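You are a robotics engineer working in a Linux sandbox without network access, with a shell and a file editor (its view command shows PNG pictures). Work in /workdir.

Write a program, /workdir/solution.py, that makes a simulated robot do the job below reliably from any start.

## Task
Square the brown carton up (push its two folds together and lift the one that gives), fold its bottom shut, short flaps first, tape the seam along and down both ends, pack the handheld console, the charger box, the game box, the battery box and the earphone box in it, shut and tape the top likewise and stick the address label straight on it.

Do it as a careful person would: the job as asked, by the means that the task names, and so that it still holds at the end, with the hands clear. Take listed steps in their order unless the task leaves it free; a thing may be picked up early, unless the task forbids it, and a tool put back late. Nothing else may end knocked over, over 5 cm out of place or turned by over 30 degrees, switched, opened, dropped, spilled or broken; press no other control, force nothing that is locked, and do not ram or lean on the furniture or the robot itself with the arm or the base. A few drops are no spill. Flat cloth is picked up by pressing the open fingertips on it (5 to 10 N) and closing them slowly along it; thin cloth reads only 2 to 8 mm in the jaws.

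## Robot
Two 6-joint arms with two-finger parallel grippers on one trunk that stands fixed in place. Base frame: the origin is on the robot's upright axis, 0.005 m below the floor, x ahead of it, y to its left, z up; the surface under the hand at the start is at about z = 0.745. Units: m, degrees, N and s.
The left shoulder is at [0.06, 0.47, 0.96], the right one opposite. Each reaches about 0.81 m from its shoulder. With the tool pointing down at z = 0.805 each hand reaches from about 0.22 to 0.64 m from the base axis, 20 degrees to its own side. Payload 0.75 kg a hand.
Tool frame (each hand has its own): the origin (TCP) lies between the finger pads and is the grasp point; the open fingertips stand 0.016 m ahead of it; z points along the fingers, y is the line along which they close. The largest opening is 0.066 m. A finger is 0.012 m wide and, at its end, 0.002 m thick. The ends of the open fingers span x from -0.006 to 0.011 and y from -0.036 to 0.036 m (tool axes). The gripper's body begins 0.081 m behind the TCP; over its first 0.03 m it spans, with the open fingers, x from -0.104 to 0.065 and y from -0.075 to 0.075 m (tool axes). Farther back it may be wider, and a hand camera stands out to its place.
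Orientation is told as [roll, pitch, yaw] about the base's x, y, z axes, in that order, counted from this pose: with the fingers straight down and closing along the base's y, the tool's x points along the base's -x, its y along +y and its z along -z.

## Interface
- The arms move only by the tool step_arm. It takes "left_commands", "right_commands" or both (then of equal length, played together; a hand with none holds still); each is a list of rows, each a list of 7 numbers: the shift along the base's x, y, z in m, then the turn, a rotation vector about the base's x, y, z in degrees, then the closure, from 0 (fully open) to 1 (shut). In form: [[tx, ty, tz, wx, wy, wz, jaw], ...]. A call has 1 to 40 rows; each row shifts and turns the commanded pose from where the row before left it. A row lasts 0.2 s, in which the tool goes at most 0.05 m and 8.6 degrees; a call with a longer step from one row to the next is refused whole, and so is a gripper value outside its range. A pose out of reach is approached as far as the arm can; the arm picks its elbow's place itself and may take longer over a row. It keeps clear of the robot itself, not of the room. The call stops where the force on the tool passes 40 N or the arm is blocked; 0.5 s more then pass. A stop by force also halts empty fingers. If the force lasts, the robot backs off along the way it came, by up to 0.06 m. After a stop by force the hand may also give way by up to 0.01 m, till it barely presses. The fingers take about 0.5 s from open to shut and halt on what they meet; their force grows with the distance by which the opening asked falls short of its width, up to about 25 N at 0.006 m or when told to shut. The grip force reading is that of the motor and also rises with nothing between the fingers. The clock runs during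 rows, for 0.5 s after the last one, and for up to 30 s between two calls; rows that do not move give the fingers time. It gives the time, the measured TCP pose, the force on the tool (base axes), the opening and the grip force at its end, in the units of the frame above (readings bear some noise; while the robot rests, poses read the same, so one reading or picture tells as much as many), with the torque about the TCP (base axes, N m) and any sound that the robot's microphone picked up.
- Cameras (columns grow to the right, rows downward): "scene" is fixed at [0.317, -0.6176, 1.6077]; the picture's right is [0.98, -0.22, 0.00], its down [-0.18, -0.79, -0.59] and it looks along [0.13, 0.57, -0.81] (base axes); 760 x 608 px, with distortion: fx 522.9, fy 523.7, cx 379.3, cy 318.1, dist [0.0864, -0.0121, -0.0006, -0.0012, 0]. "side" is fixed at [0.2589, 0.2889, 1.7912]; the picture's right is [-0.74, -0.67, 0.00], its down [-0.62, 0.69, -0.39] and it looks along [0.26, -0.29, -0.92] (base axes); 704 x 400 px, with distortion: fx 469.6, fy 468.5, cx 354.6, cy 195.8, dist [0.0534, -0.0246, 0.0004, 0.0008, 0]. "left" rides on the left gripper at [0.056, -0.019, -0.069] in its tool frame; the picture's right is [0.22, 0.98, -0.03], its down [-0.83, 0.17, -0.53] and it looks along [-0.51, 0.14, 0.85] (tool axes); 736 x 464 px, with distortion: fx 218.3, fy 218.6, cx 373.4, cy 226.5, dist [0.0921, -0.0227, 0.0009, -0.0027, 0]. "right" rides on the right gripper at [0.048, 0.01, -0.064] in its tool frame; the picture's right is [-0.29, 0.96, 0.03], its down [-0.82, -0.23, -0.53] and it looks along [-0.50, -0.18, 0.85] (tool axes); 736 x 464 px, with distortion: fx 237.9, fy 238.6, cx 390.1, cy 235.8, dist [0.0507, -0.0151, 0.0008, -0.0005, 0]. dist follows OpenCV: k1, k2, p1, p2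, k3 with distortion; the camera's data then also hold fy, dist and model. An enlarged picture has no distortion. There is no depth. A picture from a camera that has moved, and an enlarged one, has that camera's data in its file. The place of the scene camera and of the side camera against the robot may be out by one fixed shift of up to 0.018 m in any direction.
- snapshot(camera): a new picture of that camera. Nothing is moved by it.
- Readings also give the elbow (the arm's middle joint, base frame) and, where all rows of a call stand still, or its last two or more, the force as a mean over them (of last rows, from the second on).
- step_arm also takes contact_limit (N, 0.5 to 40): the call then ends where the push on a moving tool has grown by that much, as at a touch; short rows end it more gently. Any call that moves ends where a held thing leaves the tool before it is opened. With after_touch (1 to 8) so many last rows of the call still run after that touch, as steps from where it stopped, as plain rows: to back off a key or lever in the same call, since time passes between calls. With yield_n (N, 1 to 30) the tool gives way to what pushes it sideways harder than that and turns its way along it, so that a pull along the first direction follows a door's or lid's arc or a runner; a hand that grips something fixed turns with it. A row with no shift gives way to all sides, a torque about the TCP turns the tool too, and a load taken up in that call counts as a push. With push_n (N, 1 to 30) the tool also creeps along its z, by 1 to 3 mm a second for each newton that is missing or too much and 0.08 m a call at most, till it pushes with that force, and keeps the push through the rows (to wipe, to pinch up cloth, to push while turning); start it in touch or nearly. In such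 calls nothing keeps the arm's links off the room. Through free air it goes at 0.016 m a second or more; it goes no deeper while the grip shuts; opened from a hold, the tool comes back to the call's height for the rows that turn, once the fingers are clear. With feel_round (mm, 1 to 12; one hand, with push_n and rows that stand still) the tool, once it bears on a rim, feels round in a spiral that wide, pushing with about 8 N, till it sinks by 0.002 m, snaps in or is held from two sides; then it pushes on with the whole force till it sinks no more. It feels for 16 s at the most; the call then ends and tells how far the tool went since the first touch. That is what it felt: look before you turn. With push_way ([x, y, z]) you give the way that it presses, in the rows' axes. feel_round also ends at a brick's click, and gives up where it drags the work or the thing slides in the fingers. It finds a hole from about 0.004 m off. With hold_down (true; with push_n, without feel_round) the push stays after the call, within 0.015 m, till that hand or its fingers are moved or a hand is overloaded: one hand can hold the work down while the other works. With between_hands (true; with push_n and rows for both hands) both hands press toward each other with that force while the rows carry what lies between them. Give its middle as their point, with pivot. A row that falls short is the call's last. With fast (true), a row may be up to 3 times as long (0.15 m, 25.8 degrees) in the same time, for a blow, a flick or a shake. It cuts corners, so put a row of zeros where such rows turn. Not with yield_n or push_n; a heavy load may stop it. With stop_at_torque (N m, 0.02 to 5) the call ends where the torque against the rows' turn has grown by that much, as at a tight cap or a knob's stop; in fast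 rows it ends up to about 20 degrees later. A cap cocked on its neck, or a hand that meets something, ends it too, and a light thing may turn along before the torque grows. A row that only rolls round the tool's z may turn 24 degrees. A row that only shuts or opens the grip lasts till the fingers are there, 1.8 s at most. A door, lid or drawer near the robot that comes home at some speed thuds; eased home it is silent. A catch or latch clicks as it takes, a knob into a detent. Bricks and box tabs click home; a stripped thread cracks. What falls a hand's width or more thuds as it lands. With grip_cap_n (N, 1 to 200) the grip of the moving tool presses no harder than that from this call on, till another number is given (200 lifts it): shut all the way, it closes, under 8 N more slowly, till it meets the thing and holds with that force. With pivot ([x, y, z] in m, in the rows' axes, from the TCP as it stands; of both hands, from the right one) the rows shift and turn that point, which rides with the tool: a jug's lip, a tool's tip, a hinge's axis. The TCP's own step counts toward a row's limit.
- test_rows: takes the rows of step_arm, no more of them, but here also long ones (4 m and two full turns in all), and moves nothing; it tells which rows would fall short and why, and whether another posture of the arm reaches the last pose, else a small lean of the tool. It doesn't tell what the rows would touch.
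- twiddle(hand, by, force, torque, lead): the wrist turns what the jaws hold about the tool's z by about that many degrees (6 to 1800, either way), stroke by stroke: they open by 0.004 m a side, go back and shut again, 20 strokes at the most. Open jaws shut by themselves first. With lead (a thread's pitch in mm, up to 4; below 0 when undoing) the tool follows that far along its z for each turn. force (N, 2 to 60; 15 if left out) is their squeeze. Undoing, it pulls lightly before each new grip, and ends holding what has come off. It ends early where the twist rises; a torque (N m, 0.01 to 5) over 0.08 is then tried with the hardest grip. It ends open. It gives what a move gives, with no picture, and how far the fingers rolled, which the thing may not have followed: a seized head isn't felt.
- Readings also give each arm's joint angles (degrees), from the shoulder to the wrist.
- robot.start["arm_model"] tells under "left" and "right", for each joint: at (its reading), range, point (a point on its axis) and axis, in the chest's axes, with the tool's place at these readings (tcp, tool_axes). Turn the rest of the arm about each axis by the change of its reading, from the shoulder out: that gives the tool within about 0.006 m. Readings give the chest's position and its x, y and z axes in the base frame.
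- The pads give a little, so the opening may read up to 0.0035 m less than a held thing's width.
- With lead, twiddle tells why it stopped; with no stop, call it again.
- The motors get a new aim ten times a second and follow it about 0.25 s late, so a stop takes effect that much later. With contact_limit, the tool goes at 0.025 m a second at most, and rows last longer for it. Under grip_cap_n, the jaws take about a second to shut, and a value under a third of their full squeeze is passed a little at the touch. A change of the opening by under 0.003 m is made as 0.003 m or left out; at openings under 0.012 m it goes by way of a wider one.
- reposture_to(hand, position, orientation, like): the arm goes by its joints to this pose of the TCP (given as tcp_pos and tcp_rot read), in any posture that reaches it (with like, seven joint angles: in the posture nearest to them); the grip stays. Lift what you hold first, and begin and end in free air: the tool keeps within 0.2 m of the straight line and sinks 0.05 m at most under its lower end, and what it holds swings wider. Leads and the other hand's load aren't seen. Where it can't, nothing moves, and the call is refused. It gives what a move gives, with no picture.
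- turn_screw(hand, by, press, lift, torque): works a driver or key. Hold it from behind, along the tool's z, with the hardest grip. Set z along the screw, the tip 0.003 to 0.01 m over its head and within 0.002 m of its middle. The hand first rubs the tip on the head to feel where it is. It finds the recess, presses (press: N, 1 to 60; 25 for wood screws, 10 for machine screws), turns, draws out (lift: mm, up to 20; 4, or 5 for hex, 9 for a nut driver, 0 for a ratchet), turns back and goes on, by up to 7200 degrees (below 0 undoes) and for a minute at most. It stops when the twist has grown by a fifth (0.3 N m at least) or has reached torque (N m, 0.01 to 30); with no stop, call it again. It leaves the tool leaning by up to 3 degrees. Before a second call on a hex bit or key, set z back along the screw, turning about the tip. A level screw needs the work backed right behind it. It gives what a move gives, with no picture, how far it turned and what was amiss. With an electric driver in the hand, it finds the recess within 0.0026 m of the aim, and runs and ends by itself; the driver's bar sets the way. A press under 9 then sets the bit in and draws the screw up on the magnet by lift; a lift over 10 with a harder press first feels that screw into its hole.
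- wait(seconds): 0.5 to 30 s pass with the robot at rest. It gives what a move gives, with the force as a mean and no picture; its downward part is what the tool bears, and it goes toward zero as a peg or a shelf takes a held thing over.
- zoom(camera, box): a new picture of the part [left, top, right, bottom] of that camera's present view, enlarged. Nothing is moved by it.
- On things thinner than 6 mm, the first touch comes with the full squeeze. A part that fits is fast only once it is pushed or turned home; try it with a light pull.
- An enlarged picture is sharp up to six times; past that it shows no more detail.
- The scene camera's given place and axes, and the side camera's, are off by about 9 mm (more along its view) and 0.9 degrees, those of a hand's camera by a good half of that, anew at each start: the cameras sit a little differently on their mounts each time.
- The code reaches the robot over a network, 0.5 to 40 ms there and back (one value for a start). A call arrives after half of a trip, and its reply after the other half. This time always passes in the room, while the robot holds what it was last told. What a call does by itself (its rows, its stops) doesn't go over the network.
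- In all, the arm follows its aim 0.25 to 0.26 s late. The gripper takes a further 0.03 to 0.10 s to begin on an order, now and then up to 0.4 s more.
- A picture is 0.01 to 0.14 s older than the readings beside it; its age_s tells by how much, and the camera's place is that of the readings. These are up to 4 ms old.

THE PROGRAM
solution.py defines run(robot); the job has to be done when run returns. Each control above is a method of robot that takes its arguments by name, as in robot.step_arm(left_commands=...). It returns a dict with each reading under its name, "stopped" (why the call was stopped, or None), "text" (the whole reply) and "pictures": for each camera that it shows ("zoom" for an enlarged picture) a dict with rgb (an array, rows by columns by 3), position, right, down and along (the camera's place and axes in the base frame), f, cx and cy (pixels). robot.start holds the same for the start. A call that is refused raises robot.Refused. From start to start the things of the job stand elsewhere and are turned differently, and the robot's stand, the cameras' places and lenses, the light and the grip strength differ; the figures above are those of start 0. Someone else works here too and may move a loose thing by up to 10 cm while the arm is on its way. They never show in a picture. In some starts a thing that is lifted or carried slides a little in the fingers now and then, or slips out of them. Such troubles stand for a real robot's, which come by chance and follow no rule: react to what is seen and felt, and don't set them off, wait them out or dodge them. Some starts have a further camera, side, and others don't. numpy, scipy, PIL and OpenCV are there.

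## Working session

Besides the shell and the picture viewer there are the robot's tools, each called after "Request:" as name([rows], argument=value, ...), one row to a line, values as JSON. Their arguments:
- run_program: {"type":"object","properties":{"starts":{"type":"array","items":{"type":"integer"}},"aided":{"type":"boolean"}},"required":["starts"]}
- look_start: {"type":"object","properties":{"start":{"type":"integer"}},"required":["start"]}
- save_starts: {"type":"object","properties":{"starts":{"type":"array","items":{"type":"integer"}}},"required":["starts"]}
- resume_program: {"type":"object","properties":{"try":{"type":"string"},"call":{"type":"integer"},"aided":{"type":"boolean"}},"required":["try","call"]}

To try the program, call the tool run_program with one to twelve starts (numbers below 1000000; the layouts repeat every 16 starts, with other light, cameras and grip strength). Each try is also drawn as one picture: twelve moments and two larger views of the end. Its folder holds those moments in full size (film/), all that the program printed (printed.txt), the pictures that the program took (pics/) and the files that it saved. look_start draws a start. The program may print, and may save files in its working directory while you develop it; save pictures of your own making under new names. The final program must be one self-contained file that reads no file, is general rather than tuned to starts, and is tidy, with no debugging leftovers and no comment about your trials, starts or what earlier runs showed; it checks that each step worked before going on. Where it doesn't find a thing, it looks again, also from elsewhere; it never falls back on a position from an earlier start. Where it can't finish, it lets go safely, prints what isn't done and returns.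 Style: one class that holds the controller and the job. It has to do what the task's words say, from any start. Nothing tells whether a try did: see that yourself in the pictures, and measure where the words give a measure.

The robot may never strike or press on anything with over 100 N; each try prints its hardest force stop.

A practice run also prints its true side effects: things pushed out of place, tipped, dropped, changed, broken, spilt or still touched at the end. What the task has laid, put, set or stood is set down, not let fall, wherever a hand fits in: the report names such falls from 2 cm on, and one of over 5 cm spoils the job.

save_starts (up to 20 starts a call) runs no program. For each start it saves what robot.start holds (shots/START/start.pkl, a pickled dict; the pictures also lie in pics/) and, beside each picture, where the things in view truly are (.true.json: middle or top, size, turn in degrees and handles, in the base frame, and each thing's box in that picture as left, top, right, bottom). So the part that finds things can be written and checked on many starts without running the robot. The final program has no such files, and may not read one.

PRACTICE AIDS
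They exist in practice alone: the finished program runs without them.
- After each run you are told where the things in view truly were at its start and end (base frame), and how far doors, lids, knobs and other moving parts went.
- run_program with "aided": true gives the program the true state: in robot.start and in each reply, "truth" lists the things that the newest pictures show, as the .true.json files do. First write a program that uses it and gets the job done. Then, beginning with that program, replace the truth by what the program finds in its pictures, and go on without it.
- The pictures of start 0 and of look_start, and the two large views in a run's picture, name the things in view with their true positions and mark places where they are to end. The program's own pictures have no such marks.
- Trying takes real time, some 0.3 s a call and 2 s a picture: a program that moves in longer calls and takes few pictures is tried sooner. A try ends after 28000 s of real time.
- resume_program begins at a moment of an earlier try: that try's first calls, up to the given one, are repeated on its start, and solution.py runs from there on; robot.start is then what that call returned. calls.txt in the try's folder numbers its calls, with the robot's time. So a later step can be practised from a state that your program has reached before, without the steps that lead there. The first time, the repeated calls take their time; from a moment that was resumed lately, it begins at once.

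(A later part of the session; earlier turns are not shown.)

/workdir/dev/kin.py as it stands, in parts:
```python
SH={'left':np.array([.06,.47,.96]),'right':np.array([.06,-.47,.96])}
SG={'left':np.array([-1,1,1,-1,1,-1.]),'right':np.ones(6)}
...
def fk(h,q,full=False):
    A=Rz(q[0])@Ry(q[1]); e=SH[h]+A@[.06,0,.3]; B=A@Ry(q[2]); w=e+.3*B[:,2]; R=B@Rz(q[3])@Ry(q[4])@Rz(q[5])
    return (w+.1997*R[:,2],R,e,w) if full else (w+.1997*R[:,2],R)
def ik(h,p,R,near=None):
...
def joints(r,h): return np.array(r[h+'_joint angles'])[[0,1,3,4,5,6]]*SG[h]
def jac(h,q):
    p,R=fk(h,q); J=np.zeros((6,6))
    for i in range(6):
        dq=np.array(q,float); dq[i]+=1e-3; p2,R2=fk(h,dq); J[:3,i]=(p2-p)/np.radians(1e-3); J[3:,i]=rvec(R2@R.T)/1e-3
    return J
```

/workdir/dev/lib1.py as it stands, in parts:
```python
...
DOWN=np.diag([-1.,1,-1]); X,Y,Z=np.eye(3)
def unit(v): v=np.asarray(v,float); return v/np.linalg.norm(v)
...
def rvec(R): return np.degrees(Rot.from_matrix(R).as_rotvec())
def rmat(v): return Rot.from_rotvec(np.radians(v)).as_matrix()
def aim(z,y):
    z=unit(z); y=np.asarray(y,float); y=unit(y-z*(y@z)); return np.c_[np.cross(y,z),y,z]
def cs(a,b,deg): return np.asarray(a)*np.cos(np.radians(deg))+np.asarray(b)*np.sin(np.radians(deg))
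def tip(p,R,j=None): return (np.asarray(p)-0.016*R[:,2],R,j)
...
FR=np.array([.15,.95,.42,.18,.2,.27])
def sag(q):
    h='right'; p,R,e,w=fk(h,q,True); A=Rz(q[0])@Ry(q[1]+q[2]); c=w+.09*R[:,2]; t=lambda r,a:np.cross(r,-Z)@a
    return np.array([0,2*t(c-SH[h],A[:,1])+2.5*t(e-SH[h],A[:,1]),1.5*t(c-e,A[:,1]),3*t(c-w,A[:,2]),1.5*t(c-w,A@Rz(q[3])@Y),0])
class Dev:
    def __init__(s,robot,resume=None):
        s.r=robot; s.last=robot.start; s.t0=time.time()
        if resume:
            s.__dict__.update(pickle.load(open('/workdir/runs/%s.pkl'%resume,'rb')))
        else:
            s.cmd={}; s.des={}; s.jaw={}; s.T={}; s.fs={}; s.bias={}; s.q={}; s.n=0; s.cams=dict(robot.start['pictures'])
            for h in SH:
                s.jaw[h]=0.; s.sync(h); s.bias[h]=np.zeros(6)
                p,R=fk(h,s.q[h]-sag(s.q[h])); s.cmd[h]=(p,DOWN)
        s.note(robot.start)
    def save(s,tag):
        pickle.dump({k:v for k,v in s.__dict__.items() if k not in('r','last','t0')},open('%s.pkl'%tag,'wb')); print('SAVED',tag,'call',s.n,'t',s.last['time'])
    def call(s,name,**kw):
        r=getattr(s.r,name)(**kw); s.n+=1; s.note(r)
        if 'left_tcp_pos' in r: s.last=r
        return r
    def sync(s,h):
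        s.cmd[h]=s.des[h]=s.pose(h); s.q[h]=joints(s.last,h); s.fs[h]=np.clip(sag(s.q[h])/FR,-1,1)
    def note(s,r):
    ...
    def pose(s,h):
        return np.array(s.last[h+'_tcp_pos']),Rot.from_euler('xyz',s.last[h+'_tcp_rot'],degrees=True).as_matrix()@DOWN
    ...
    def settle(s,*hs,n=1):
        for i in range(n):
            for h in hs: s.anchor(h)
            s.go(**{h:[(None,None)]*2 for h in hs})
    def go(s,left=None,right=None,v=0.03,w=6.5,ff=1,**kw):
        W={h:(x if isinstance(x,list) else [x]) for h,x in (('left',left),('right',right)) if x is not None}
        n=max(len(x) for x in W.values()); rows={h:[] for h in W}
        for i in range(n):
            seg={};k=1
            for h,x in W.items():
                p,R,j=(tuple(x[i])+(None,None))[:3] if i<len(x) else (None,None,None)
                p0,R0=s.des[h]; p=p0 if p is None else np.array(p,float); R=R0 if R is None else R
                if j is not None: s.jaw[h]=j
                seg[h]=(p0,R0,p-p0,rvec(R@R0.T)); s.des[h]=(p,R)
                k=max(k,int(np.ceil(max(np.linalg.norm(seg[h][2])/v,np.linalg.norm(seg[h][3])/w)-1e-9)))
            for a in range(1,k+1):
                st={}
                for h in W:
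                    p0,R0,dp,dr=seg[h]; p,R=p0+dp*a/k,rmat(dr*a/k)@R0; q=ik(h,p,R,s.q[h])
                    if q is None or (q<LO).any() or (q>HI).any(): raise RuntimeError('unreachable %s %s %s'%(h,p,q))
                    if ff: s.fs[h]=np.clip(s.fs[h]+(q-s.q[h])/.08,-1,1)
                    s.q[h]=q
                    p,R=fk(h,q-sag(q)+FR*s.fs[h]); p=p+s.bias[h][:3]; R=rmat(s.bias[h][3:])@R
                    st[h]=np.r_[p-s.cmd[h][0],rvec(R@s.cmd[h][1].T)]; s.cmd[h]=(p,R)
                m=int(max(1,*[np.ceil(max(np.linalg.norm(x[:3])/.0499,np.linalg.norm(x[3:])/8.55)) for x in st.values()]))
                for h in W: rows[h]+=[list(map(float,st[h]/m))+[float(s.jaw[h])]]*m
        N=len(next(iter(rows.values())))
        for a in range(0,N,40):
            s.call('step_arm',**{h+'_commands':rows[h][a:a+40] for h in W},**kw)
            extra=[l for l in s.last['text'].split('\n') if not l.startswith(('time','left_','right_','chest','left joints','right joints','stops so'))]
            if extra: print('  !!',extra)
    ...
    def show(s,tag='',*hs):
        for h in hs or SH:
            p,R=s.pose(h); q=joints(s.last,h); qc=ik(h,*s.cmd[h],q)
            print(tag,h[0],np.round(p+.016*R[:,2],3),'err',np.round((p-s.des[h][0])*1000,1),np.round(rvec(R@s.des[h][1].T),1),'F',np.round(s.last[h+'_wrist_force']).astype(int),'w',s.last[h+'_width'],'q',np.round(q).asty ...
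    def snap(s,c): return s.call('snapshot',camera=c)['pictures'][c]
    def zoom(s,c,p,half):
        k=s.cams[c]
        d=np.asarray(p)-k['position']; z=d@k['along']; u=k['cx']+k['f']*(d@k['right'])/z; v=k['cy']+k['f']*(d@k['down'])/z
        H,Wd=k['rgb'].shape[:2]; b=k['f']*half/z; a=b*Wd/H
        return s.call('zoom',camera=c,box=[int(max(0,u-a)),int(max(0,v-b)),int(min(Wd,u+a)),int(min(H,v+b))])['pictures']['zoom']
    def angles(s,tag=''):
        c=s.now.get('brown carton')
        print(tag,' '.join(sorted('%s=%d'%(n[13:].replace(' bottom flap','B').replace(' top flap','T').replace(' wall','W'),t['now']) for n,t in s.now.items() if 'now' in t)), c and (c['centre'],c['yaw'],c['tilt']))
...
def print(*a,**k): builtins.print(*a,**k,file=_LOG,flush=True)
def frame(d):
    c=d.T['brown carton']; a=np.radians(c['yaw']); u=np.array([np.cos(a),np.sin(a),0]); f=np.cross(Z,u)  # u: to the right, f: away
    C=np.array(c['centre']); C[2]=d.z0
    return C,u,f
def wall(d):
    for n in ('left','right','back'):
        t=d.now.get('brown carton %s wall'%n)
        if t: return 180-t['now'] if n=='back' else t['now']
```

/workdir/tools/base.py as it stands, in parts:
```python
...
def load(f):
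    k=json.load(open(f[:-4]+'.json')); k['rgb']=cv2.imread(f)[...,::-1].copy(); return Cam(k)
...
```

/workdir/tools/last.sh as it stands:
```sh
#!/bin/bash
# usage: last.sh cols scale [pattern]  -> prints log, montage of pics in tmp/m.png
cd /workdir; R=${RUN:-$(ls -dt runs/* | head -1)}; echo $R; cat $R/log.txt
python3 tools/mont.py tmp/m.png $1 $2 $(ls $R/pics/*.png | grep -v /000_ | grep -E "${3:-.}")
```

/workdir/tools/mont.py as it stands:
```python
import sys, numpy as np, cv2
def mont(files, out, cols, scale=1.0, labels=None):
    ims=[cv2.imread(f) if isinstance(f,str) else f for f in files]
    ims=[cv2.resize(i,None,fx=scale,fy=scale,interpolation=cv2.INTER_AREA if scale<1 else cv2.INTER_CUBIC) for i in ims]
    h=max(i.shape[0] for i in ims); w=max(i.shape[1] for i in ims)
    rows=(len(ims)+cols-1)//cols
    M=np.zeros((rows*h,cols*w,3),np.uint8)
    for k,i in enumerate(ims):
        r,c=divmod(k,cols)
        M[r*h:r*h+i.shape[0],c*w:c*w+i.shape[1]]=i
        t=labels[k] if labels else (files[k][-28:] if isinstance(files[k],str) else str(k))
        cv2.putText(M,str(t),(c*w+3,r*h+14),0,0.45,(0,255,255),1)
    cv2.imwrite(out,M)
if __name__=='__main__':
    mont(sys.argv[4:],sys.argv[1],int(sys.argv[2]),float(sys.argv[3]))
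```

View /workdir/tmp/m.png

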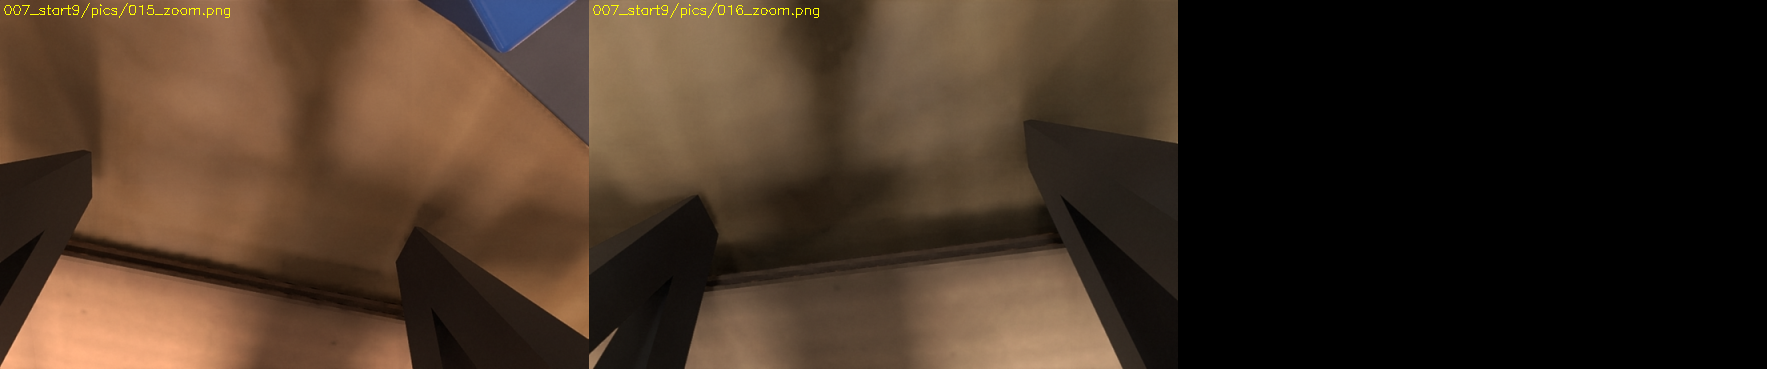

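```bash
cd /workdir; python3 - <<'EOF'
s=open('dev/lib1.py').read()
s=s.replace("p,R,j=(tuple(x[i])+(None,None))[:3] if i<len(x) else (None,None,None)","p,R,j,F=(tuple(x[i])+(None,)*3)[:4] if i<len(x) else (None,)*4\n                F0=s.F[h]; s.F[h]=F0 if F is None else F*np.ones(3)")
s=s.replace("seg[h]=(p0,R0,p-p0,rvec(R@R0.T)); s.des[h]=(p,R)","seg[h]=(p0,R0,p-p0,rvec(R@R0.T),F0); s.des[h]=(p,R); k=max(k,int(np.linalg.norm(s.F[h]-F0)/4))")
s=s.replace("p0,R0,dp,dr=seg[h]","p0,R0,dp,dr,F0=seg[h]")
s=s.replace("p,R=fk(h,q-sag(q)+FR*s.fs[h]); p=p+","F=F0+(s.F[h]-F0)*a/k; p,R=fk(h,q-sag(q)+FR*s.fs[h]+(GIVE*(jac(h,q)[:3].T@F) if F.any() else 0)); p=p+")
s=s.replace("s.t0=time.time()\n","s.t0=time.time(); s.F={h:np.zeros(3) for h in SH}\n")
s=s.replace("s.cmd[h]=s.des[h]=s.pose(h);","s.F[h]=np.zeros(3); s.cmd[h]=s.des[h]=s.pose(h);")
s=s.replace("def sag(q):","GIVE=np.array([.35,.216,.25,.65,.4,3])\ndef sag(q):")
open('dev/lib1.py','w').write(s)
EOF
cat > dev/e4.py <<'EOF'
def run(robot):
    d=Dev(robot,'006_start9/a')
    for tl,tr,hl,hr in ((0,0,0,0),(12,-8,0,0),(12,15,0,.005),(12,15,.002,.003)):
        C,u,f=frame(d); Lf=C-0.11*u; H=C+0.11*u; Rf=C+0.26*u
        RL=aim(cs(-Z,u,tl),f); RR=aim(cs(-Z,-u,tr),-f)
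        d.go(left=tip(Lf-0.015*u+.02*Z,RL),right=tip(Rf+0.015*u+.02*Z,RR),v=0.02); d.settle('left','right')
        L=Lf-0.007*u+(hl+.003)*Z; R=Rf+0.007*u+(hr+.004)*Z
        d.go(left=tip(L-.006*u,RL),right=tip(R+.006*u,RR),v=0.01)
        d.go(left=[tip(L,RL),tip(L,RL)+(24*u,)],right=[tip(R,RR),tip(R,RR)+(-24*u,)],v=0.005); d.show()
        for s in (.005,.012,.02):
            ok=d.go(right=tip(R+s*Z,RR),v=0.003); print(tl,tr,s,wall(d),d.T['brown carton']['tilt'],d.last['left_wrist_force'],d.last['right_wrist_force'])
            if not ok: break
        if wall(d)>3:
            d.save('a'); d.zoom('scene',H,0.25); return
        d.go(right=tip(R,RR),v=0.01)
        d.go(left=tip(L-.006*u,RL)+(0,),right=tip(R+.006*u,RR)+(0,),v=0.01)
EOF
cat dev/lib1.py dev/e4.py > solution.py
```

```text
(no output)
```

Request:
resume_program(try="006_start9", call=8, aided=true)

```text
start 9: the program ran to its end; ended at 56 s after 36 calls; force stops 0; side effects: pk carton left is still touched; picture: runs/008_start9/film.png
truly, at the start (base frame, m): brown carton middle [0.445, 0.083, 0.742], turned -89.0 degrees; handheld console middle [0.365, 0.463, 0.758], turned -125.0 degrees; brown carton inside top [0.4, 0.082, 0.819], turned -89.0 degrees; charger box middle [0.446, 0.345, 0.766], turned 147.0 degrees; game box middle [0.476, 0.452, 0.758], turned -5.0 degrees; battery box middle [0.55, 0.344, 0.759], turned -125.0 degrees; earphone box middle [0.582, 0.459, 0.762], turned -120.0 degrees; address label middle [0.39, -0.376, 0.823], turned -91.0 degrees; brown carton back bottom flap middle [0.359, -0.069, 0.751], turned to 0.0 degrees (shut 90.0, open 0.0); brown carton right bottom flap middle [0.363, -0.104, 0.744], turned to -0.0 degrees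 (shut 90.0, open 0.0); brown carton back wall middle [0.448, -0.067, 0.751], turned to 178.0 degrees (shut 90.0, open 0.0); brown carton front bottom flap middle [0.356, 0.081, 0.742], turned to 0.0 degrees (shut 90.0, open 0.0); brown carton right wall middle [0.448, -0.102, 0.744], turned to 2.0 degrees (shut 90.0, open 0.0); brown carton left bottom flap middle [0.359, 0.116, 0.748], turned to 0.0 degrees (shut 90.0, open 0.0); brown carton left wall middle [0.444, 0.118, 0.748], turned to 2.0 degrees (shut 90.0, open 0.0); brown carton back top flap middle [0.536, -0.065, 0.751], turned to 0.0 degrees (shut 90.0, open 0.0)
truly, at the end (base frame, m): brown carton middle [0.444, 0.171, 0.742], turned -96.0 degrees; handheld console middle [0.365, 0.463, 0.758], turned -125.0 degrees; brown carton inside top [0.4, 0.176, 0.819], turned -96.0 degrees; charger box middle [0.446, 0.346, 0.766], turned 147.0 degrees; game box middle [0.476, 0.452, 0.758], turned -5.0 degrees; battery box middle [0.551, 0.345, 0.759], turned -125.0 degrees; earphone box middle [0.582, 0.459, 0.762], turned -120.0 degrees; address label middle [0.39, -0.376, 0.823], turned -91.0 degrees; brown carton left wall middle [0.448, 0.206, 0.748], turned to 2.0 degrees (shut 90.0, open 0.0); brown carton left bottom flap middle [0.364, 0.216, 0.748], turned to 0.0 degrees (shut 90.0, open 0.0); brown carton left top flap middle [0.533, 0.197, 0.748], turned to 0.1 degrees (shut 90.0, open 0.0); brown carton right wall middle [0.424, -0.013, 0.744], turned to 2.0 degrees (shut 90.0, open 0.0); brown carton front bottom flap middle [0.356, 0.181, 0.742], turned to 0.1 degrees (shut 90.0, open 0.0); brown carton front top flap middle [0.533, 0.161, 0.742], turned to 0.1 degrees (shut 90.0, open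 0.0); brown carton right top flap middle [0.508, -0.022, 0.744], turned to 0.0 degrees (shut 90.0, open 0.0); brown carton back wall middle [0.427, 0.022, 0.751], turned to 178.0 degrees (shut 90.0, open 0.0)
truly, parts that move: brown carton back bottom flap turns from 90 (shut) to 0 (open) degrees: 0 at the start, 0 to 0 on the way, 0 at the end; brown carton right bottom flap turns from 90 (shut) to 0 (open) degrees: -0 at the start, -0 to -0 on the way, 0 at the end; brown carton back wall turns from 90 (shut) to 0 (open) degrees: 178 at the start, 178 to 178 on the way, 178 at the end; brown carton front bottom flap turns from 90 (shut) to 0 (open) degrees: 0 at the start, 0 to 0.1 on the way, 0.1 at the end; brown carton right wall turns from 90 (shut) to 0 (open) degrees: 2 at the start, 2 to 2 on the way, 2 at the end; brown carton left bottom flap turns from 90 (shut) to 0 (open) degrees: 0 at the start, 0 to 0 on the way, 0 at the end; brown carton left wall turns from 90 (shut) to 0 (open) degrees: 2 at the start, 2 to 2 on the way, 2 at the end; brown carton back top flap turns from 90 (shut) to 0 (open) degrees: 0 at the start, 0 to 0 on the way, 0 at the end
```

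```bash
cd /workdir; tools/last.sh 3 0.8 2>&1 | head -40
```

```text
runs/008_start9
 l [0.451 0.244 0.747] err [ 3.8 -3.9  4.1] [ 0.  -0.6  2. ] F [-6 26  6] w 0.066 q [-30  37  95   0  47  57] dq [ 3.1 -0.5  1.   1.7  0.6 -2. ]
 r [ 0.454 -0.13   0.746] err [0.7 6.4 1.8] [-0.2 -0.3 -2.4] F [ -9 -32   3] w 0.0658 q [ 41  48  73   0  59 -48] dq [-3.4  0.   0.8 -1.4  1.1  1.9]
0 0 0.005 2.0 0 [-2.9, 5.0, 4.6] [2.7, -3.8, -5.6]
0 0 0.012 2.0 0 [-3.1, 1.8, 0.4] [-1.1, -1.2, -5.1]
0 0 0.02 2.0 0 [-3.4, 2.1, 2.2] [-1.5, -0.9, -4.4]
 l [0.444 0.277 0.744] err [ 0.1 -5.5  0.9] [-0.  -0.1  0.4] F [-8 22  4] w 0.0655 q [-21  33 105 -18  39  84] dq [ 2.8 -0.8  1.2  1.6 -0.1 -0.6]
 r [ 0.431 -0.098  0.75 ] err [0.5 2.9 6.1] [ 0.1 -0.2 -2.9] F [-11 -34   2] w 0.066 q [ 47  54  62  -5  71 -36] dq [-3.2  0.1  0.8 -1.2  1.4  2.1]
12 -8 0.005 2.0 0 [-7.8, 22.9, 2.4] [10.6, -10.4, -5.3]
12 -8 0.012 2.0 1 [-7.0, 22.6, 3.2] [10.3, -10.5, -4.4]
12 -8 0.02 2.0 2 [-8.0, 21.8, 2.3] [4.1, -16.4, -3.5]
 l [0.44  0.255 0.749] err [ -4.9 -28.9   5.6] [-1.6 -0.5 -1.1] F [-6  3  2] w 0.066 q [-23  33 105 -20  39  86] dq [ 0.3 -0.9  0.6 -0.5 -0.3  0.5]
 r [ 0.414 -0.07   0.764] err [-10.9  28.8  14.9] [ 2.8 -1.3  1.8] F [-4 -5  1] w 0.066 q [ 44  41  85  18  41 -57] dq [-0.4 -0.2  0.3  0.6  0.1 -1.3]
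12 15 0.005 2.0 0 [-6.7, 2.7, 1.8] [-0.5, -0.1, -5.2]
12 15 0.012 2.0 0 [-7.1, 3.1, 2.5] [-0.6, -0.4, -4.8]
12 15 0.02 2.0 0 [-5.1, 2.6, 3.7] [2.7, 2.0, -4.2]
 l [0.443 0.235 0.753] err [ -5.7 -29.7   7.6] [-1.9 -0.7 -2. ] F [-7  3  2] w 0.066 q [-25  34 101 -20  41  87] dq [ 0.3 -1.   0.5 -0.2 -0.1  0.4]
 r [ 0.403 -0.089  0.763] err [-5.6 26.9 15.7] [ 2.4 -1.4  1.3] F [-5 -4  1] w 0.066 q [ 44  38  93  18  37 -55] dq [-0.3 -0.1  0.2  1.1  0.2 -1.2]
12 15 0.005 2.0 0 [-5.2, 3.9, 1.8] [2.7, 3.5, -3.6]
12 15 0.012 2.0 0 [-5.5, 2.7, 1.9] [2.6, 2.5, -4.2]
12 15 0.02 2.0 0 [-5.1, 3.0, 1.6] [0.3, 0.7, -5.8]
ls: cannot access 'runs/008_start9/pics/*.png': No such file or directory
Traceback (most recent call last):
  File "/workdir/tools/mont.py", line 15, in <module>
    mont(sys.argv[4:],sys.argv[1],int(sys.argv[2]),float(sys.argv[3]))
    ~~~~^^^^^^^^^^^^^^^^^^^^^^^^^^^^^^^^^^^^^^^^^^^^^^^^^^^^^^^^^^^^^^
  File "/workdir/tools/mont.py", line 5, in mont
    h=max(i.shape[0] for i in ims); w=max(i.shape[1] for i in ims)
ValueError: max() iterable argument is empty
```

```bash
cd /workdir; cat >> dev/lib1.py <<'EOF'
def campose(d,h,eye,target,up=Z):
    k=d.cams[h]; p0=d.cam0[h]
    Rc=p0[1].T@np.c_[k['right'],k['down'],k['along']]; pc=p0[1].T@(k['position']-p0[0])
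    a=unit(np.asarray(target)-eye); A=aim(a,np.cross(up,a)); B=aim(Rc[:,2],Y); R=A@B.T
    return (np.asarray(eye)-R@pc,R)
def hzoom(d,h,P,half):
    k=d.cams[h]; p0=d.cam0[h]; p,R=d.pose(h); Rc=R@p0[1].T@np.c_[k['right'],k['down'],k['along']]; pc=p+R@p0[1].T@(k['position']-p0[0])
    c=Rc.T@(P-pc); u=k['cx']+k['f']*c[0]/c[2]; v=k['cy']+k['f']*c[1]/c[2]; b=k['f']*half/c[2]; a=b*1.58
    return d.call('zoom',camera=h,box=[int(max(0,u-a)),int(max(0,v-b)),int(min(736,u+a)),int(min(464,v+b))])['pictures']['zoom']
EOF
sed -i "s/s.cams=dict(robot.start\['pictures'\])/s.cams=dict(robot.start['pictures']); s.cam0={h:s.pose(h) for h in SH}/" dev/lib1.py
cat > dev/e5.py <<'EOF'
def run(robot):
    d=Dev(robot); d.z0=d.T['brown carton']['foot_top_z'][0]
    C,u,f=frame(d); RL=aim(cs(-Z,u,10),f); RR=aim(cs(-Z,-u,10),-f)
    G=np.array([.45,-.258,.79])
    d.go(right=campose(d,'right',G+[.13,-.01,.2],G+[.13,-.01,0],up=X)); d.settle('right'); d.snap('right'); hzoom(d,'right',G+[.13,-.01,0],.05)
    d.go(right=campose(d,'right',G+[0,-.01,.25],G+[0,-.01,0],up=Y)); d.settle('right'); hzoom(d,'right',G+[0,-.01,0],.13)
    d.go(left=tip(C-0.05*u+0.15*Z,RL),right=tip(C+0.19*u+0.15*Z,RR))
    d.go(left=tip(C-0.05*u+0.05*Z,RL),right=tip(C+0.19*u+0.05*Z,RR)); d.settle('left','right')
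    d.go(left=tip(C-0.05*u+0.008*Z,RL),right=tip(C+0.19*u+0.008*Z,RR),v=.015)
    d.go(left=tip(C-0.09*u+0.008*Z,RL),right=tip(C+0.15*u+0.008*Z,RR),v=.01); d.angles('drag')
    d.go(left=tip(C-0.09*u+0.04*Z,RL),right=tip(C+0.15*u+0.04*Z,RR),v=.02)
    d.save('a')
    C,u,f=frame(d); Lf=C-0.11*u; H=C+0.11*u; Rf=C+0.26*u
    L=campose(d,'left',Lf-.14*f-.02*u+.032*Z,Lf-.05*f+.032*Z); R=campose(d,'right',Rf-.16*f+.01*u+.035*Z,Rf-.05*f-.03*u+.035*Z)
    d.go(left=[(L[0]+.08*Z,L[1]),L],right=[(R[0]+.08*Z,R[1]),R]); d.settle('left','right'); d.show()
    hzoom(d,'left',Lf-.06*f+.005*Z,.02); hzoom(d,'right',Rf-.06*f+.005*Z,.025); d.snap('left'); d.snap('right')
EOF
cat dev/lib1.py dev/e5.py > solution.py
```

```text
(no output)
```

Request:
run_program(starts=[9], aided=true)

```text
start 9: the program crashed; ended at 0 s after 0 calls; force stops 0; side effects: none; picture: runs/009_start9/film.png
truly, at the start (base frame, m): brown carton middle [0.445, 0.083, 0.742], turned -89.0 degrees; handheld console middle [0.365, 0.463, 0.758], turned -125.0 degrees; brown carton inside top [0.4, 0.082, 0.819], turned -89.0 degrees; charger box middle [0.446, 0.345, 0.766], turned 147.0 degrees; game box middle [0.476, 0.452, 0.758], turned -5.0 degrees; battery box middle [0.55, 0.344, 0.759], turned -125.0 degrees; earphone box middle [0.582, 0.459, 0.762], turned -120.0 degrees; address label middle [0.39, -0.376, 0.823], turned -91.0 degrees; brown carton back bottom flap middle [0.359, -0.069, 0.751], turned to 0.0 degrees (shut 90.0, open 0.0); brown carton right bottom flap middle [0.363, -0.104, 0.744], turned to -0.0 degrees (shut 90.0, open 0.0); brown carton back wall middle [0.448, -0.067, 0.751], turned to 178.0 degrees (shut 90.0, open 0.0); brown carton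 front bottom flap middle [0.356, 0.081, 0.742], turned to 0.0 degrees (shut 90.0, open 0.0); brown carton right wall middle [0.448, -0.102, 0.744], turned to 2.0 degrees (shut 90.0, open 0.0); brown carton left bottom flap middle [0.359, 0.116, 0.748], turned to 0.0 degrees (shut 90.0, open 0.0); brown carton left wall middle [0.444, 0.118, 0.748], turned to 2.0 degrees (shut 90.0, open 0.0); brown carton back top flap middle [0.536, -0.065, 0.751], turned to 0.0 degrees (shut 90.0, open 0.0)
truly, at the end (base frame, m): brown carton middle [0.445, 0.083, 0.742], turned -89.0 degrees; handheld console middle [0.365, 0.463, 0.758], turned -125.0 degrees; brown carton inside top [0.4, 0.082, 0.819], turned -89.0 degrees; charger box middle [0.446, 0.345, 0.766], turned 147.0 degrees; game box middle [0.476, 0.452, 0.758], turned -5.0 degrees; battery box middle [0.55, 0.344, 0.759], turned -125.0 degrees; earphone box middle [0.582, 0.459, 0.762], turned -120.0 degrees; address label middle [0.39, -0.376, 0.823], turned -91.0 degrees; brown carton back bottom flap middle [0.359, -0.069, 0.751], turned to 0.0 degrees (shut 90.0, open 0.0); brown carton right bottom flap middle [0.363, -0.104, 0.744], turned to -0.0 degrees (shut 90.0, open 0.0); brown carton back wall middle [0.448, -0.067, 0.751], turned to 178.0 degrees (shut 90.0, open 0.0); brown carton front bottom flap middle [0.356, 0.081, 0.742], turned to 0.0 degrees (shut 90.0, open 0.0); brown carton right wall middle [0.448, -0.102, 0.744], turned to 2.0 degrees (shut 90.0, open 0.0); brown carton left bottom flap middle [0.359, 0.116, 0.748], turned to 0.0 degrees (shut 90.0, open 0.0); brown carton left wall middle [0.444, 0.118, 0.748], turned to 2.0 degrees (shut 90.0, open 0.0); brown carton back top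 flap middle [0.536, -0.065, 0.751], turned to 0.0 degrees (shut 90.0, open 0.0)
truly, parts that move: brown carton back bottom flap turns from 90 (shut) to 0 (open) degrees: 0 at the start, 0 to 0 on the way, 0 at the end; brown carton right bottom flap turns from 90 (shut) to 0 (open) degrees: -0 at the start, -0 to -0 on the way, -0 at the end; brown carton back wall turns from 90 (shut) to 0 (open) degrees: 178 at the start, 178 to 178 on the way, 178 at the end; brown carton front bottom flap turns from 90 (shut) to 0 (open) degrees: 0 at the start, 0 to 0 on the way, 0 at the end; brown carton right wall turns from 90 (shut) to 0 (open) degrees: 2 at the start, 2 to 2 on the way, 2 at the end; brown carton left bottom flap turns from 90 (shut) to 0 (open) degrees: 0 at the start, 0 to 0 on the way, 0 at the end; brown carton left wall turns from 90 (shut) to 0 (open) degrees: 2 at the start, 2 to 2 on the way, 2 at the end; brown carton back top flap turns from 90 (shut) to 0 (open) degrees: 0 at the start, 0 to 0 on the way, 0 at the end
Traceback (most recent call last):
  File "solution.py", line 119, in run
    d.go(right=campose(d,'right',G+[.13,-.01,.2],G+[.13,-.01,0],up=X)); d.settle('right'); d.snap('right'); hzoom(d,'right',G+[.13,-.01,0],.05)
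    ~~~~^^^^^^^^^^^^^^^^^^^^^^^^^^^^^^^^^^^^^^^^^^^^^^^^^^^^^^^^^^^^^^
  File "solution.py", line 66, in go
    if q is None or (q<LO).any() or (q>HI).any(): raise RuntimeError('unreachable %s %s %s'%(h,p,q))
                                                  ^^^^^^^^^^^^^^^^^^^^^^^^^^^^^^^^^^^^^^^^^^^^^^^^^^
RuntimeError: unreachable right [ 0.5104 -0.1923  0.9195] None
```

```bash
cd /workdir; tools/last.sh 3 0.85 2>&1 | head -40
```

```text
runs/009_start9
Traceback (most recent call last):
  File "/workdir/tools/mont.py", line 15, in <module>
    mont(sys.argv[4:],sys.argv[1],int(sys.argv[2]),float(sys.argv[3]))
    ~~~~^^^^^^^^^^^^^^^^^^^^^^^^^^^^^^^^^^^^^^^^^^^^^^^^^^^^^^^^^^^^^^
  File "/workdir/tools/mont.py", line 5, in mont
    h=max(i.shape[0] for i in ims); w=max(i.shape[1] for i in ims)
ValueError: max() iterable argument is empty
```

View /workdir/tmp/m.png

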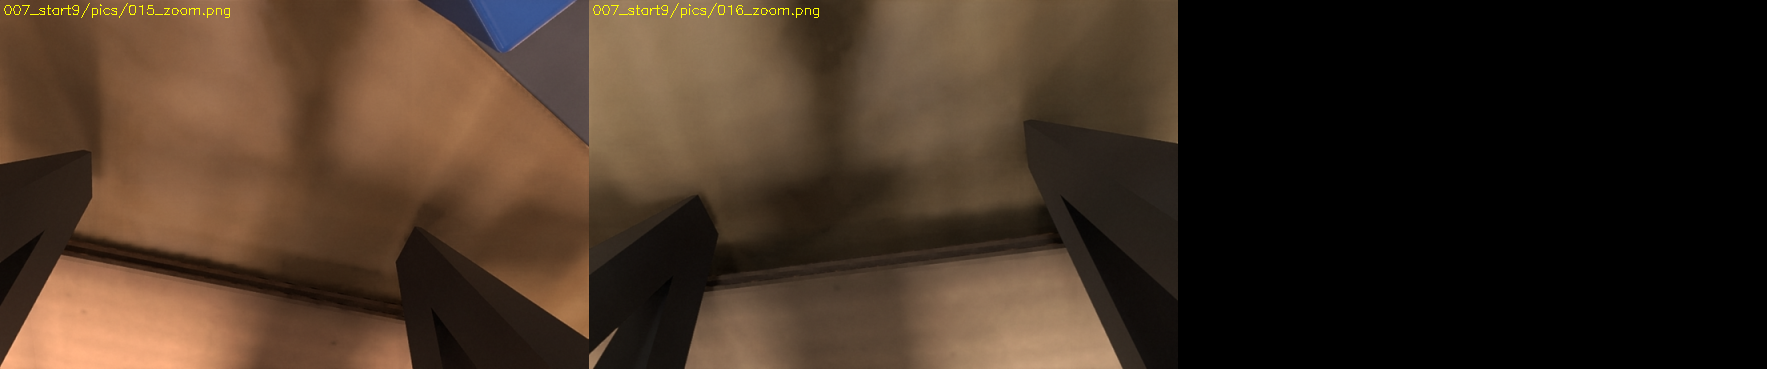

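```bash
cd /workdir; cat > tools/dry.py <<'EOF'
"""kinematic dry run of solution.py: dry.py start [resume pkl]"""
import sys,os,glob,runpy
exec(open('/workdir/tools/base.py').read())
st=pickle.load(open(f'/workdir/shots/{sys.argv[1]}/start.pkl','rb'))
T={t['name']:t for f in glob.glob(f'/workdir/shots/{sys.argv[1]}/pics/*.true.json') for t in json.load(open(f))['things']}
class R:
    class Refused(Exception): pass
    def __init__(s):
        s.P={h:(np.array(st[h+'_tcp_pos']),DOWN) for h in SH}; s.q={h:joints(st,h) for h in SH}; s.t=0; s.w={h:.066 for h in SH}
        if len(sys.argv)>2:
            D=pickle.load(open('/workdir/runs/%s.pkl'%sys.argv[2],'rb')); s.P=dict(D['cmd']); s.q=dict(D['q']); T.update(D['T'])
        s.start=s.out()
    def out(s):
        r=dict(st); r['truth']=list(T.values()); r['time']=s.t; r['pictures']=dict(st['pictures'],zoom=st['pictures']['scene'])
        for h in SH:
            p,R=s.P[h]; q=ik(h,p,R,s.q[h]); s.q[h]=s.q[h] if q is None else q
            r[h+'_tcp_pos']=list(p); r[h+'_tcp_rot']=list(Rot.from_matrix(R@DOWN).as_euler('xyz',degrees=True)); r[h+'_joint angles']=list(np.insert(s.q[h]*SG[h],2,0)); r[h+'_width']=s.w[h]
        return r
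    def step_arm(s,**k):
        for h in SH:
            rows=k.get(h+'_commands') or []
            for x in rows: s.P[h]=(s.P[h][0]+x[:3],rmat(x[3:6])@s.P[h][1]); s.w[h]=.066*(1-x[6])
            if rows: n=len(rows)
        s.t+=.2*n+.5; return s.out()
    def __getattr__(s,n): return lambda **k:s.out()
os.chdir('/workdir/tmp'); r=R(); runpy.run_path('/workdir/solution.py')['run'](r); print('dry ok, %.0f s'%r.t)
EOF
sed -i 's/G+\[.13,-.01,0\],up=X))/G+[.13,-.01,0],up=-Y))/; s/G+\[0,-.01,0\],up=Y))/G+[0,-.01,0],up=-Y))/' dev/e5.py
cat dev/lib1.py dev/e5.py > solution.py; python3 tools/dry.py 9 2>&1 | tail -4
```

```text
dry ok, 23 s
```

Request:
run_program(starts=[9], aided=true)

```text
start 9: the program ran to its end; ended at 23 s after 19 calls; force stops 0; side effects: none; picture: runs/010_start9/film.png
truly, at the start (base frame, m): brown carton middle [0.445, 0.083, 0.742], turned -89.0 degrees; handheld console middle [0.365, 0.463, 0.758], turned -125.0 degrees; brown carton inside top [0.4, 0.082, 0.819], turned -89.0 degrees; charger box middle [0.446, 0.345, 0.766], turned 147.0 degrees; game box middle [0.476, 0.452, 0.758], turned -5.0 degrees; battery box middle [0.55, 0.344, 0.759], turned -125.0 degrees; earphone box middle [0.582, 0.459, 0.762], turned -120.0 degrees; address label middle [0.39, -0.376, 0.823], turned -91.0 degrees; brown carton back bottom flap middle [0.359, -0.069, 0.751], turned to 0.0 degrees (shut 90.0, open 0.0); brown carton right bottom flap middle [0.363, -0.104, 0.744], turned to -0.0 degrees (shut 90.0, open 0.0); brown carton back wall middle [0.448, -0.067, 0.751], turned to 178.0 degrees (shut 90.0, open 0.0); brown carton front bottom flap middle [0.356, 0.081, 0.742], turned to 0.0 degrees (shut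 90.0, open 0.0); brown carton right wall middle [0.448, -0.102, 0.744], turned to 2.0 degrees (shut 90.0, open 0.0); brown carton left bottom flap middle [0.359, 0.116, 0.748], turned to 0.0 degrees (shut 90.0, open 0.0); brown carton left wall middle [0.444, 0.118, 0.748], turned to 2.0 degrees (shut 90.0, open 0.0); brown carton back top flap middle [0.536, -0.065, 0.751], turned to 0.0 degrees (shut 90.0, open 0.0)
truly, at the end (base frame, m): brown carton middle [0.449, 0.12, 0.742], turned -89.0 degrees; handheld console middle [0.365, 0.463, 0.758], turned -125.0 degrees; brown carton inside top [0.405, 0.119, 0.819], turned -89.0 degrees; charger box middle [0.446, 0.345, 0.766], turned 147.0 degrees; game box middle [0.476, 0.452, 0.758], turned -5.0 degrees; battery box middle [0.55, 0.344, 0.759], turned -125.0 degrees; earphone box middle [0.582, 0.459, 0.762], turned -120.0 degrees; address label middle [0.39, -0.376, 0.823], turned -91.0 degrees; brown carton right bottom flap middle [0.368, -0.067, 0.744], turned to -0.0 degrees (shut 90.0, open 0.0); brown carton left wall middle [0.448, 0.155, 0.748], turned to 2.0 degrees (shut 90.0, open 0.0); brown carton right wall middle [0.453, -0.065, 0.744], turned to 2.0 degrees (shut 90.0, open 0.0); brown carton left bottom flap middle [0.364, 0.153, 0.748], turned to 0.0 degrees (shut 90.0, open 0.0); brown carton back bottom flap middle [0.363, -0.032, 0.751], turned to 0.0 degrees (shut 90.0, open 0.0); brown carton back wall middle [0.452, -0.03, 0.751], turned to 178.0 degrees (shut 90.0, open 0.0); brown carton front bottom flap middle [0.36, 0.118, 0.742], turned to 0.0 degrees (shut 90.0, open 0.0); brown carton left top flap middle [0.533, 0.157, 0.748], turned to 0.0 degrees (shut 90.0, open 0.0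)
truly, parts that move: brown carton back bottom flap turns from 90 (shut) to 0 (open) degrees: 0 at the start, 0 to 0 on the way, 0 at the end; brown carton right bottom flap turns from 90 (shut) to 0 (open) degrees: -0 at the start, -0 to -0 on the way, -0 at the end; brown carton back wall turns from 90 (shut) to 0 (open) degrees: 178 at the start, 178 to 178 on the way, 178 at the end; brown carton front bottom flap turns from 90 (shut) to 0 (open) degrees: 0 at the start, 0 to 0 on the way, 0 at the end; brown carton right wall turns from 90 (shut) to 0 (open) degrees: 2 at the start, 2 to 2 on the way, 2 at the end; brown carton left bottom flap turns from 90 (shut) to 0 (open) degrees: 0 at the start, 0 to 0 on the way, 0 at the end; brown carton left wall turns from 90 (shut) to 0 (open) degrees: 2 at the start, 2 to 2 on the way, 2 at the end; brown carton back top flap turns from 90 (shut) to 0 (open) degrees: 0 at the start, 0 to 0 on the way, 0 at the end
```

```bash
cd /workdir; tools/last.sh 3 0.85 2>&1 | head -40
```

```text
runs/010_start9
drag backB=0 backW=178 leftB=0 leftT=0 leftW=2 rightB=0 rightT=0 rightW=2 ([0.448, 0.119, 0.742], -88.0, 0)
SAVED a call 13 t 19.2
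  !! ["right hand out of reach, approached as far as the arm can: row 9 (row 9: the arm can't take that pose from this posture; short by 0.008 m and 5.0 degrees)"]
  !! ["right hand out of reach, approached as far as the arm can: row 1 (row 1: the arm can't take that pose from this posture; short by 0.015 m and 7.0 degrees)"]
 l [0.416 0.206 0.82 ] err [ 14.1 -13.8  59.6] [  8.1   4.4 -15.1] F [ 2 -1  3] w 0.066 q [-39  16 133 -24 -14  25] dq [ 16.4 -35.9  -0.1  23.3  50.2  39.1]
 r [ 0.412 -0.1    0.823] err [25.8 19.5 50.9] [-16.6  10.1  23.4] F [ 5  6 -4] w 0.066 q [ 48  23 115 -43   4  36] dq [ -23.2  -30.6   -5.9 -107.4   72.9   28.7]
```

View /workdir/tmp/m.png

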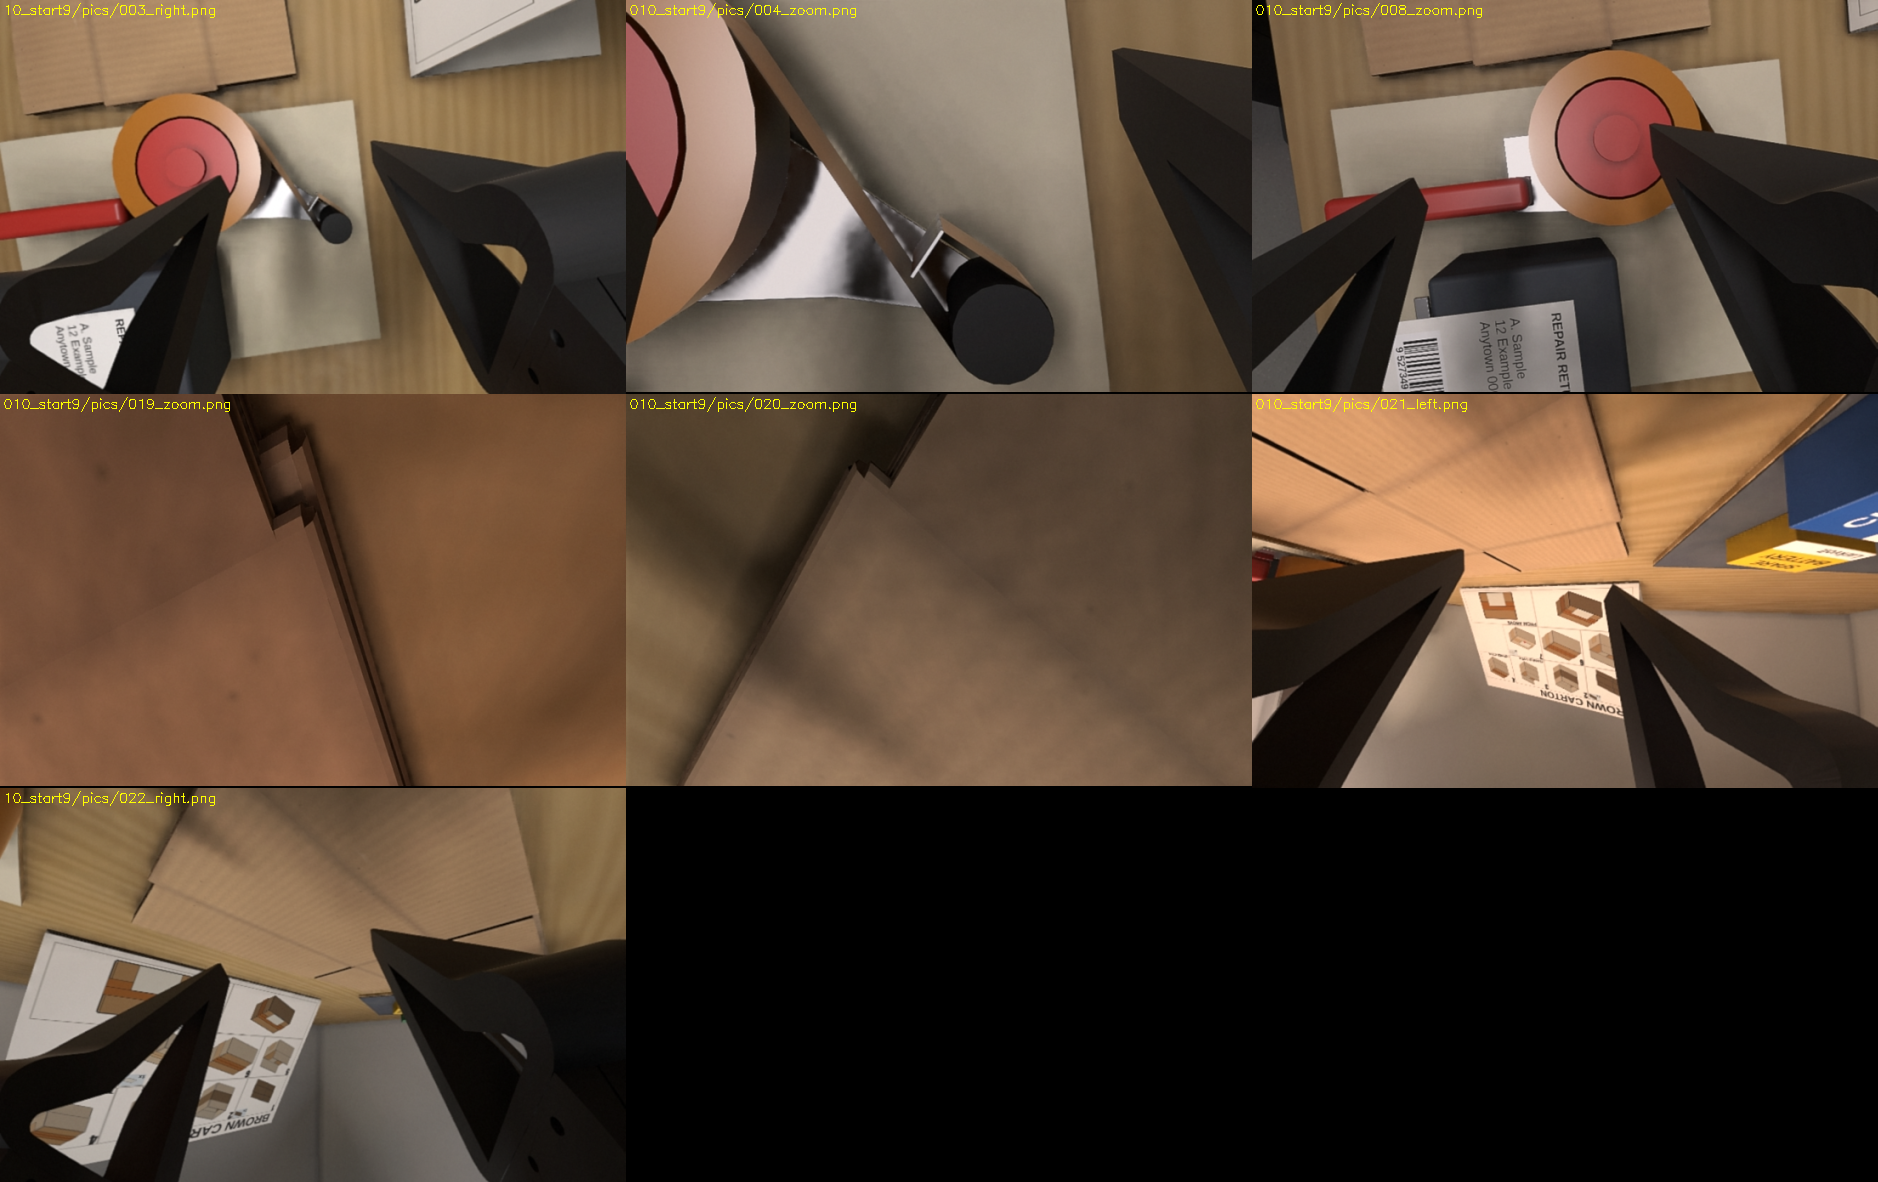

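```bash
cd /workdir; python3 - <<'EOF'
exec(open('/workdir/tools/base.py').read())
a=cv2.imread('runs/010_start9/pics/019_zoom.png')[0:240,230:450]; b=cv2.imread('runs/010_start9/pics/020_zoom.png')[20:260,160:380]
g=lambda x:np.uint8(255*(np.clip(x/np.percentile(x,99),0,1))**.55)
mont([g(a),g(b)],'tmp/m.png',2,3)
EOF
```

```text
(no output)
```

View /workdir/tmp/m.png

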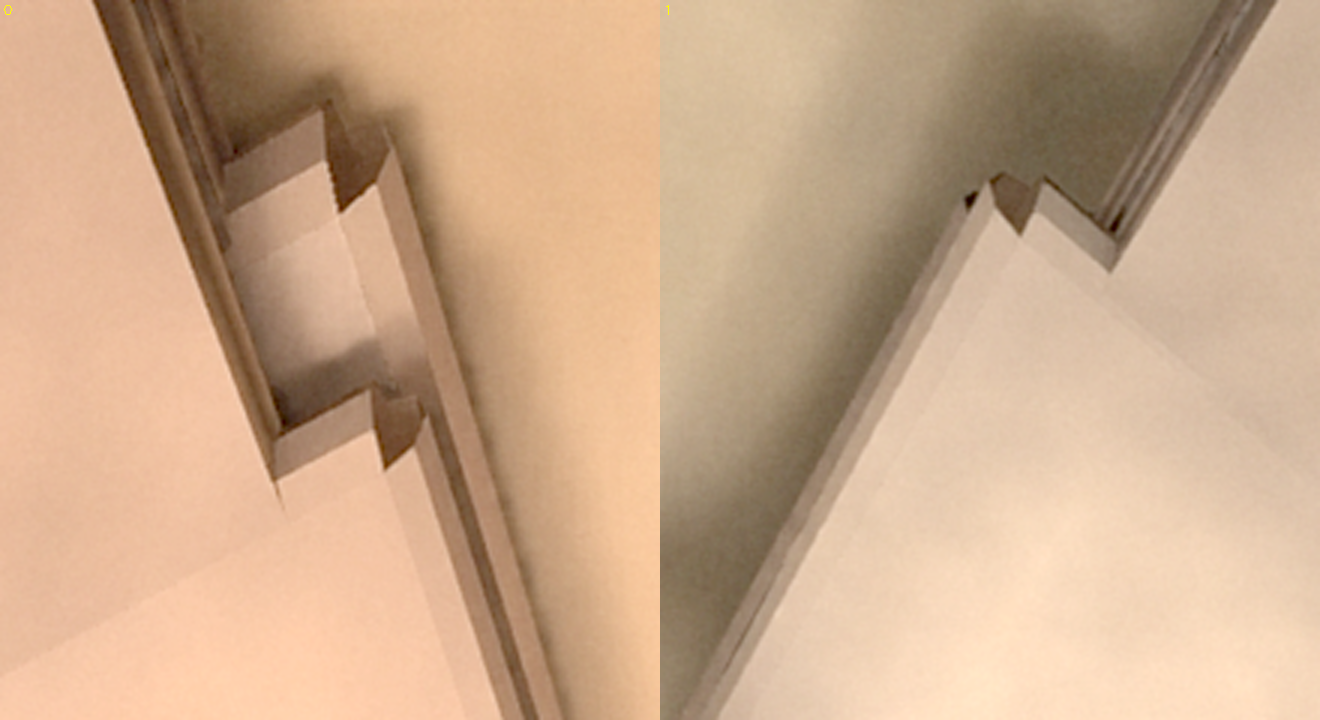

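```bash
cd /workdir
cat > dev/e4.py <<'EOF'
def run(robot):
    d=Dev(robot,'010_start9/a')
    for tl,tr in ((12,-8),(0,0),(20,20),(-8,12)):
        C,u,f=frame(d); Lf=C-0.11*u; H=C+0.11*u; Rf=C+0.26*u
        RL=aim(cs(-Z,u,tl),f); RR=aim(cs(-Z,-u,tr),-f)
        d.go(left=tip(Lf-0.015*u+.02*Z,RL),right=tip(Rf+0.015*u+.02*Z,RR),v=0.02); d.settle('left','right')
        L=Lf-0.007*u+(.001)*Z; R=Rf+0.007*u+(.002)*Z
        d.go(left=tip(L-.006*u,RL),right=tip(R+.006*u,RR),v=0.01)
        d.go(left=[tip(L,RL),tip(L,RL)+(22*u-4*Z,)],right=[tip(R,RR),tip(R,RR)+(-22*u-3*Z,)],v=0.005); d.show()
        for s,F in ((.006,26),(.012,30),(.016,34),(.02,38),(.024,42)):
            ok=d.go(right=tip(R+s*Z,RR)+(-F*u-3*Z,),left=tip(L+s/10*Z,RL)+(F*u-F/5*Z,),v=0.003); print(tl,tr,s,wall(d),d.T['brown carton']['tilt'],d.last['left_wrist_force'],d.last['right_wrist_force'])
            if not ok or wall(d)>3 or d.last['left_wrist_force'][1]<8: break
        if wall(d)>3:
            d.save('a'); d.zoom('scene',H,0.25); return
        d.go(left=tip(L-.006*u,RL)+(0,),right=tip(R+.006*u+.005*Z,RR)+(0,),v=0.01)
EOF
cat dev/lib1.py dev/e4.py > solution.py; python3 tools/dry.py 9 010_start9/a 2>&1 | tail -4
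```

```text
dry ok, 30 s
```

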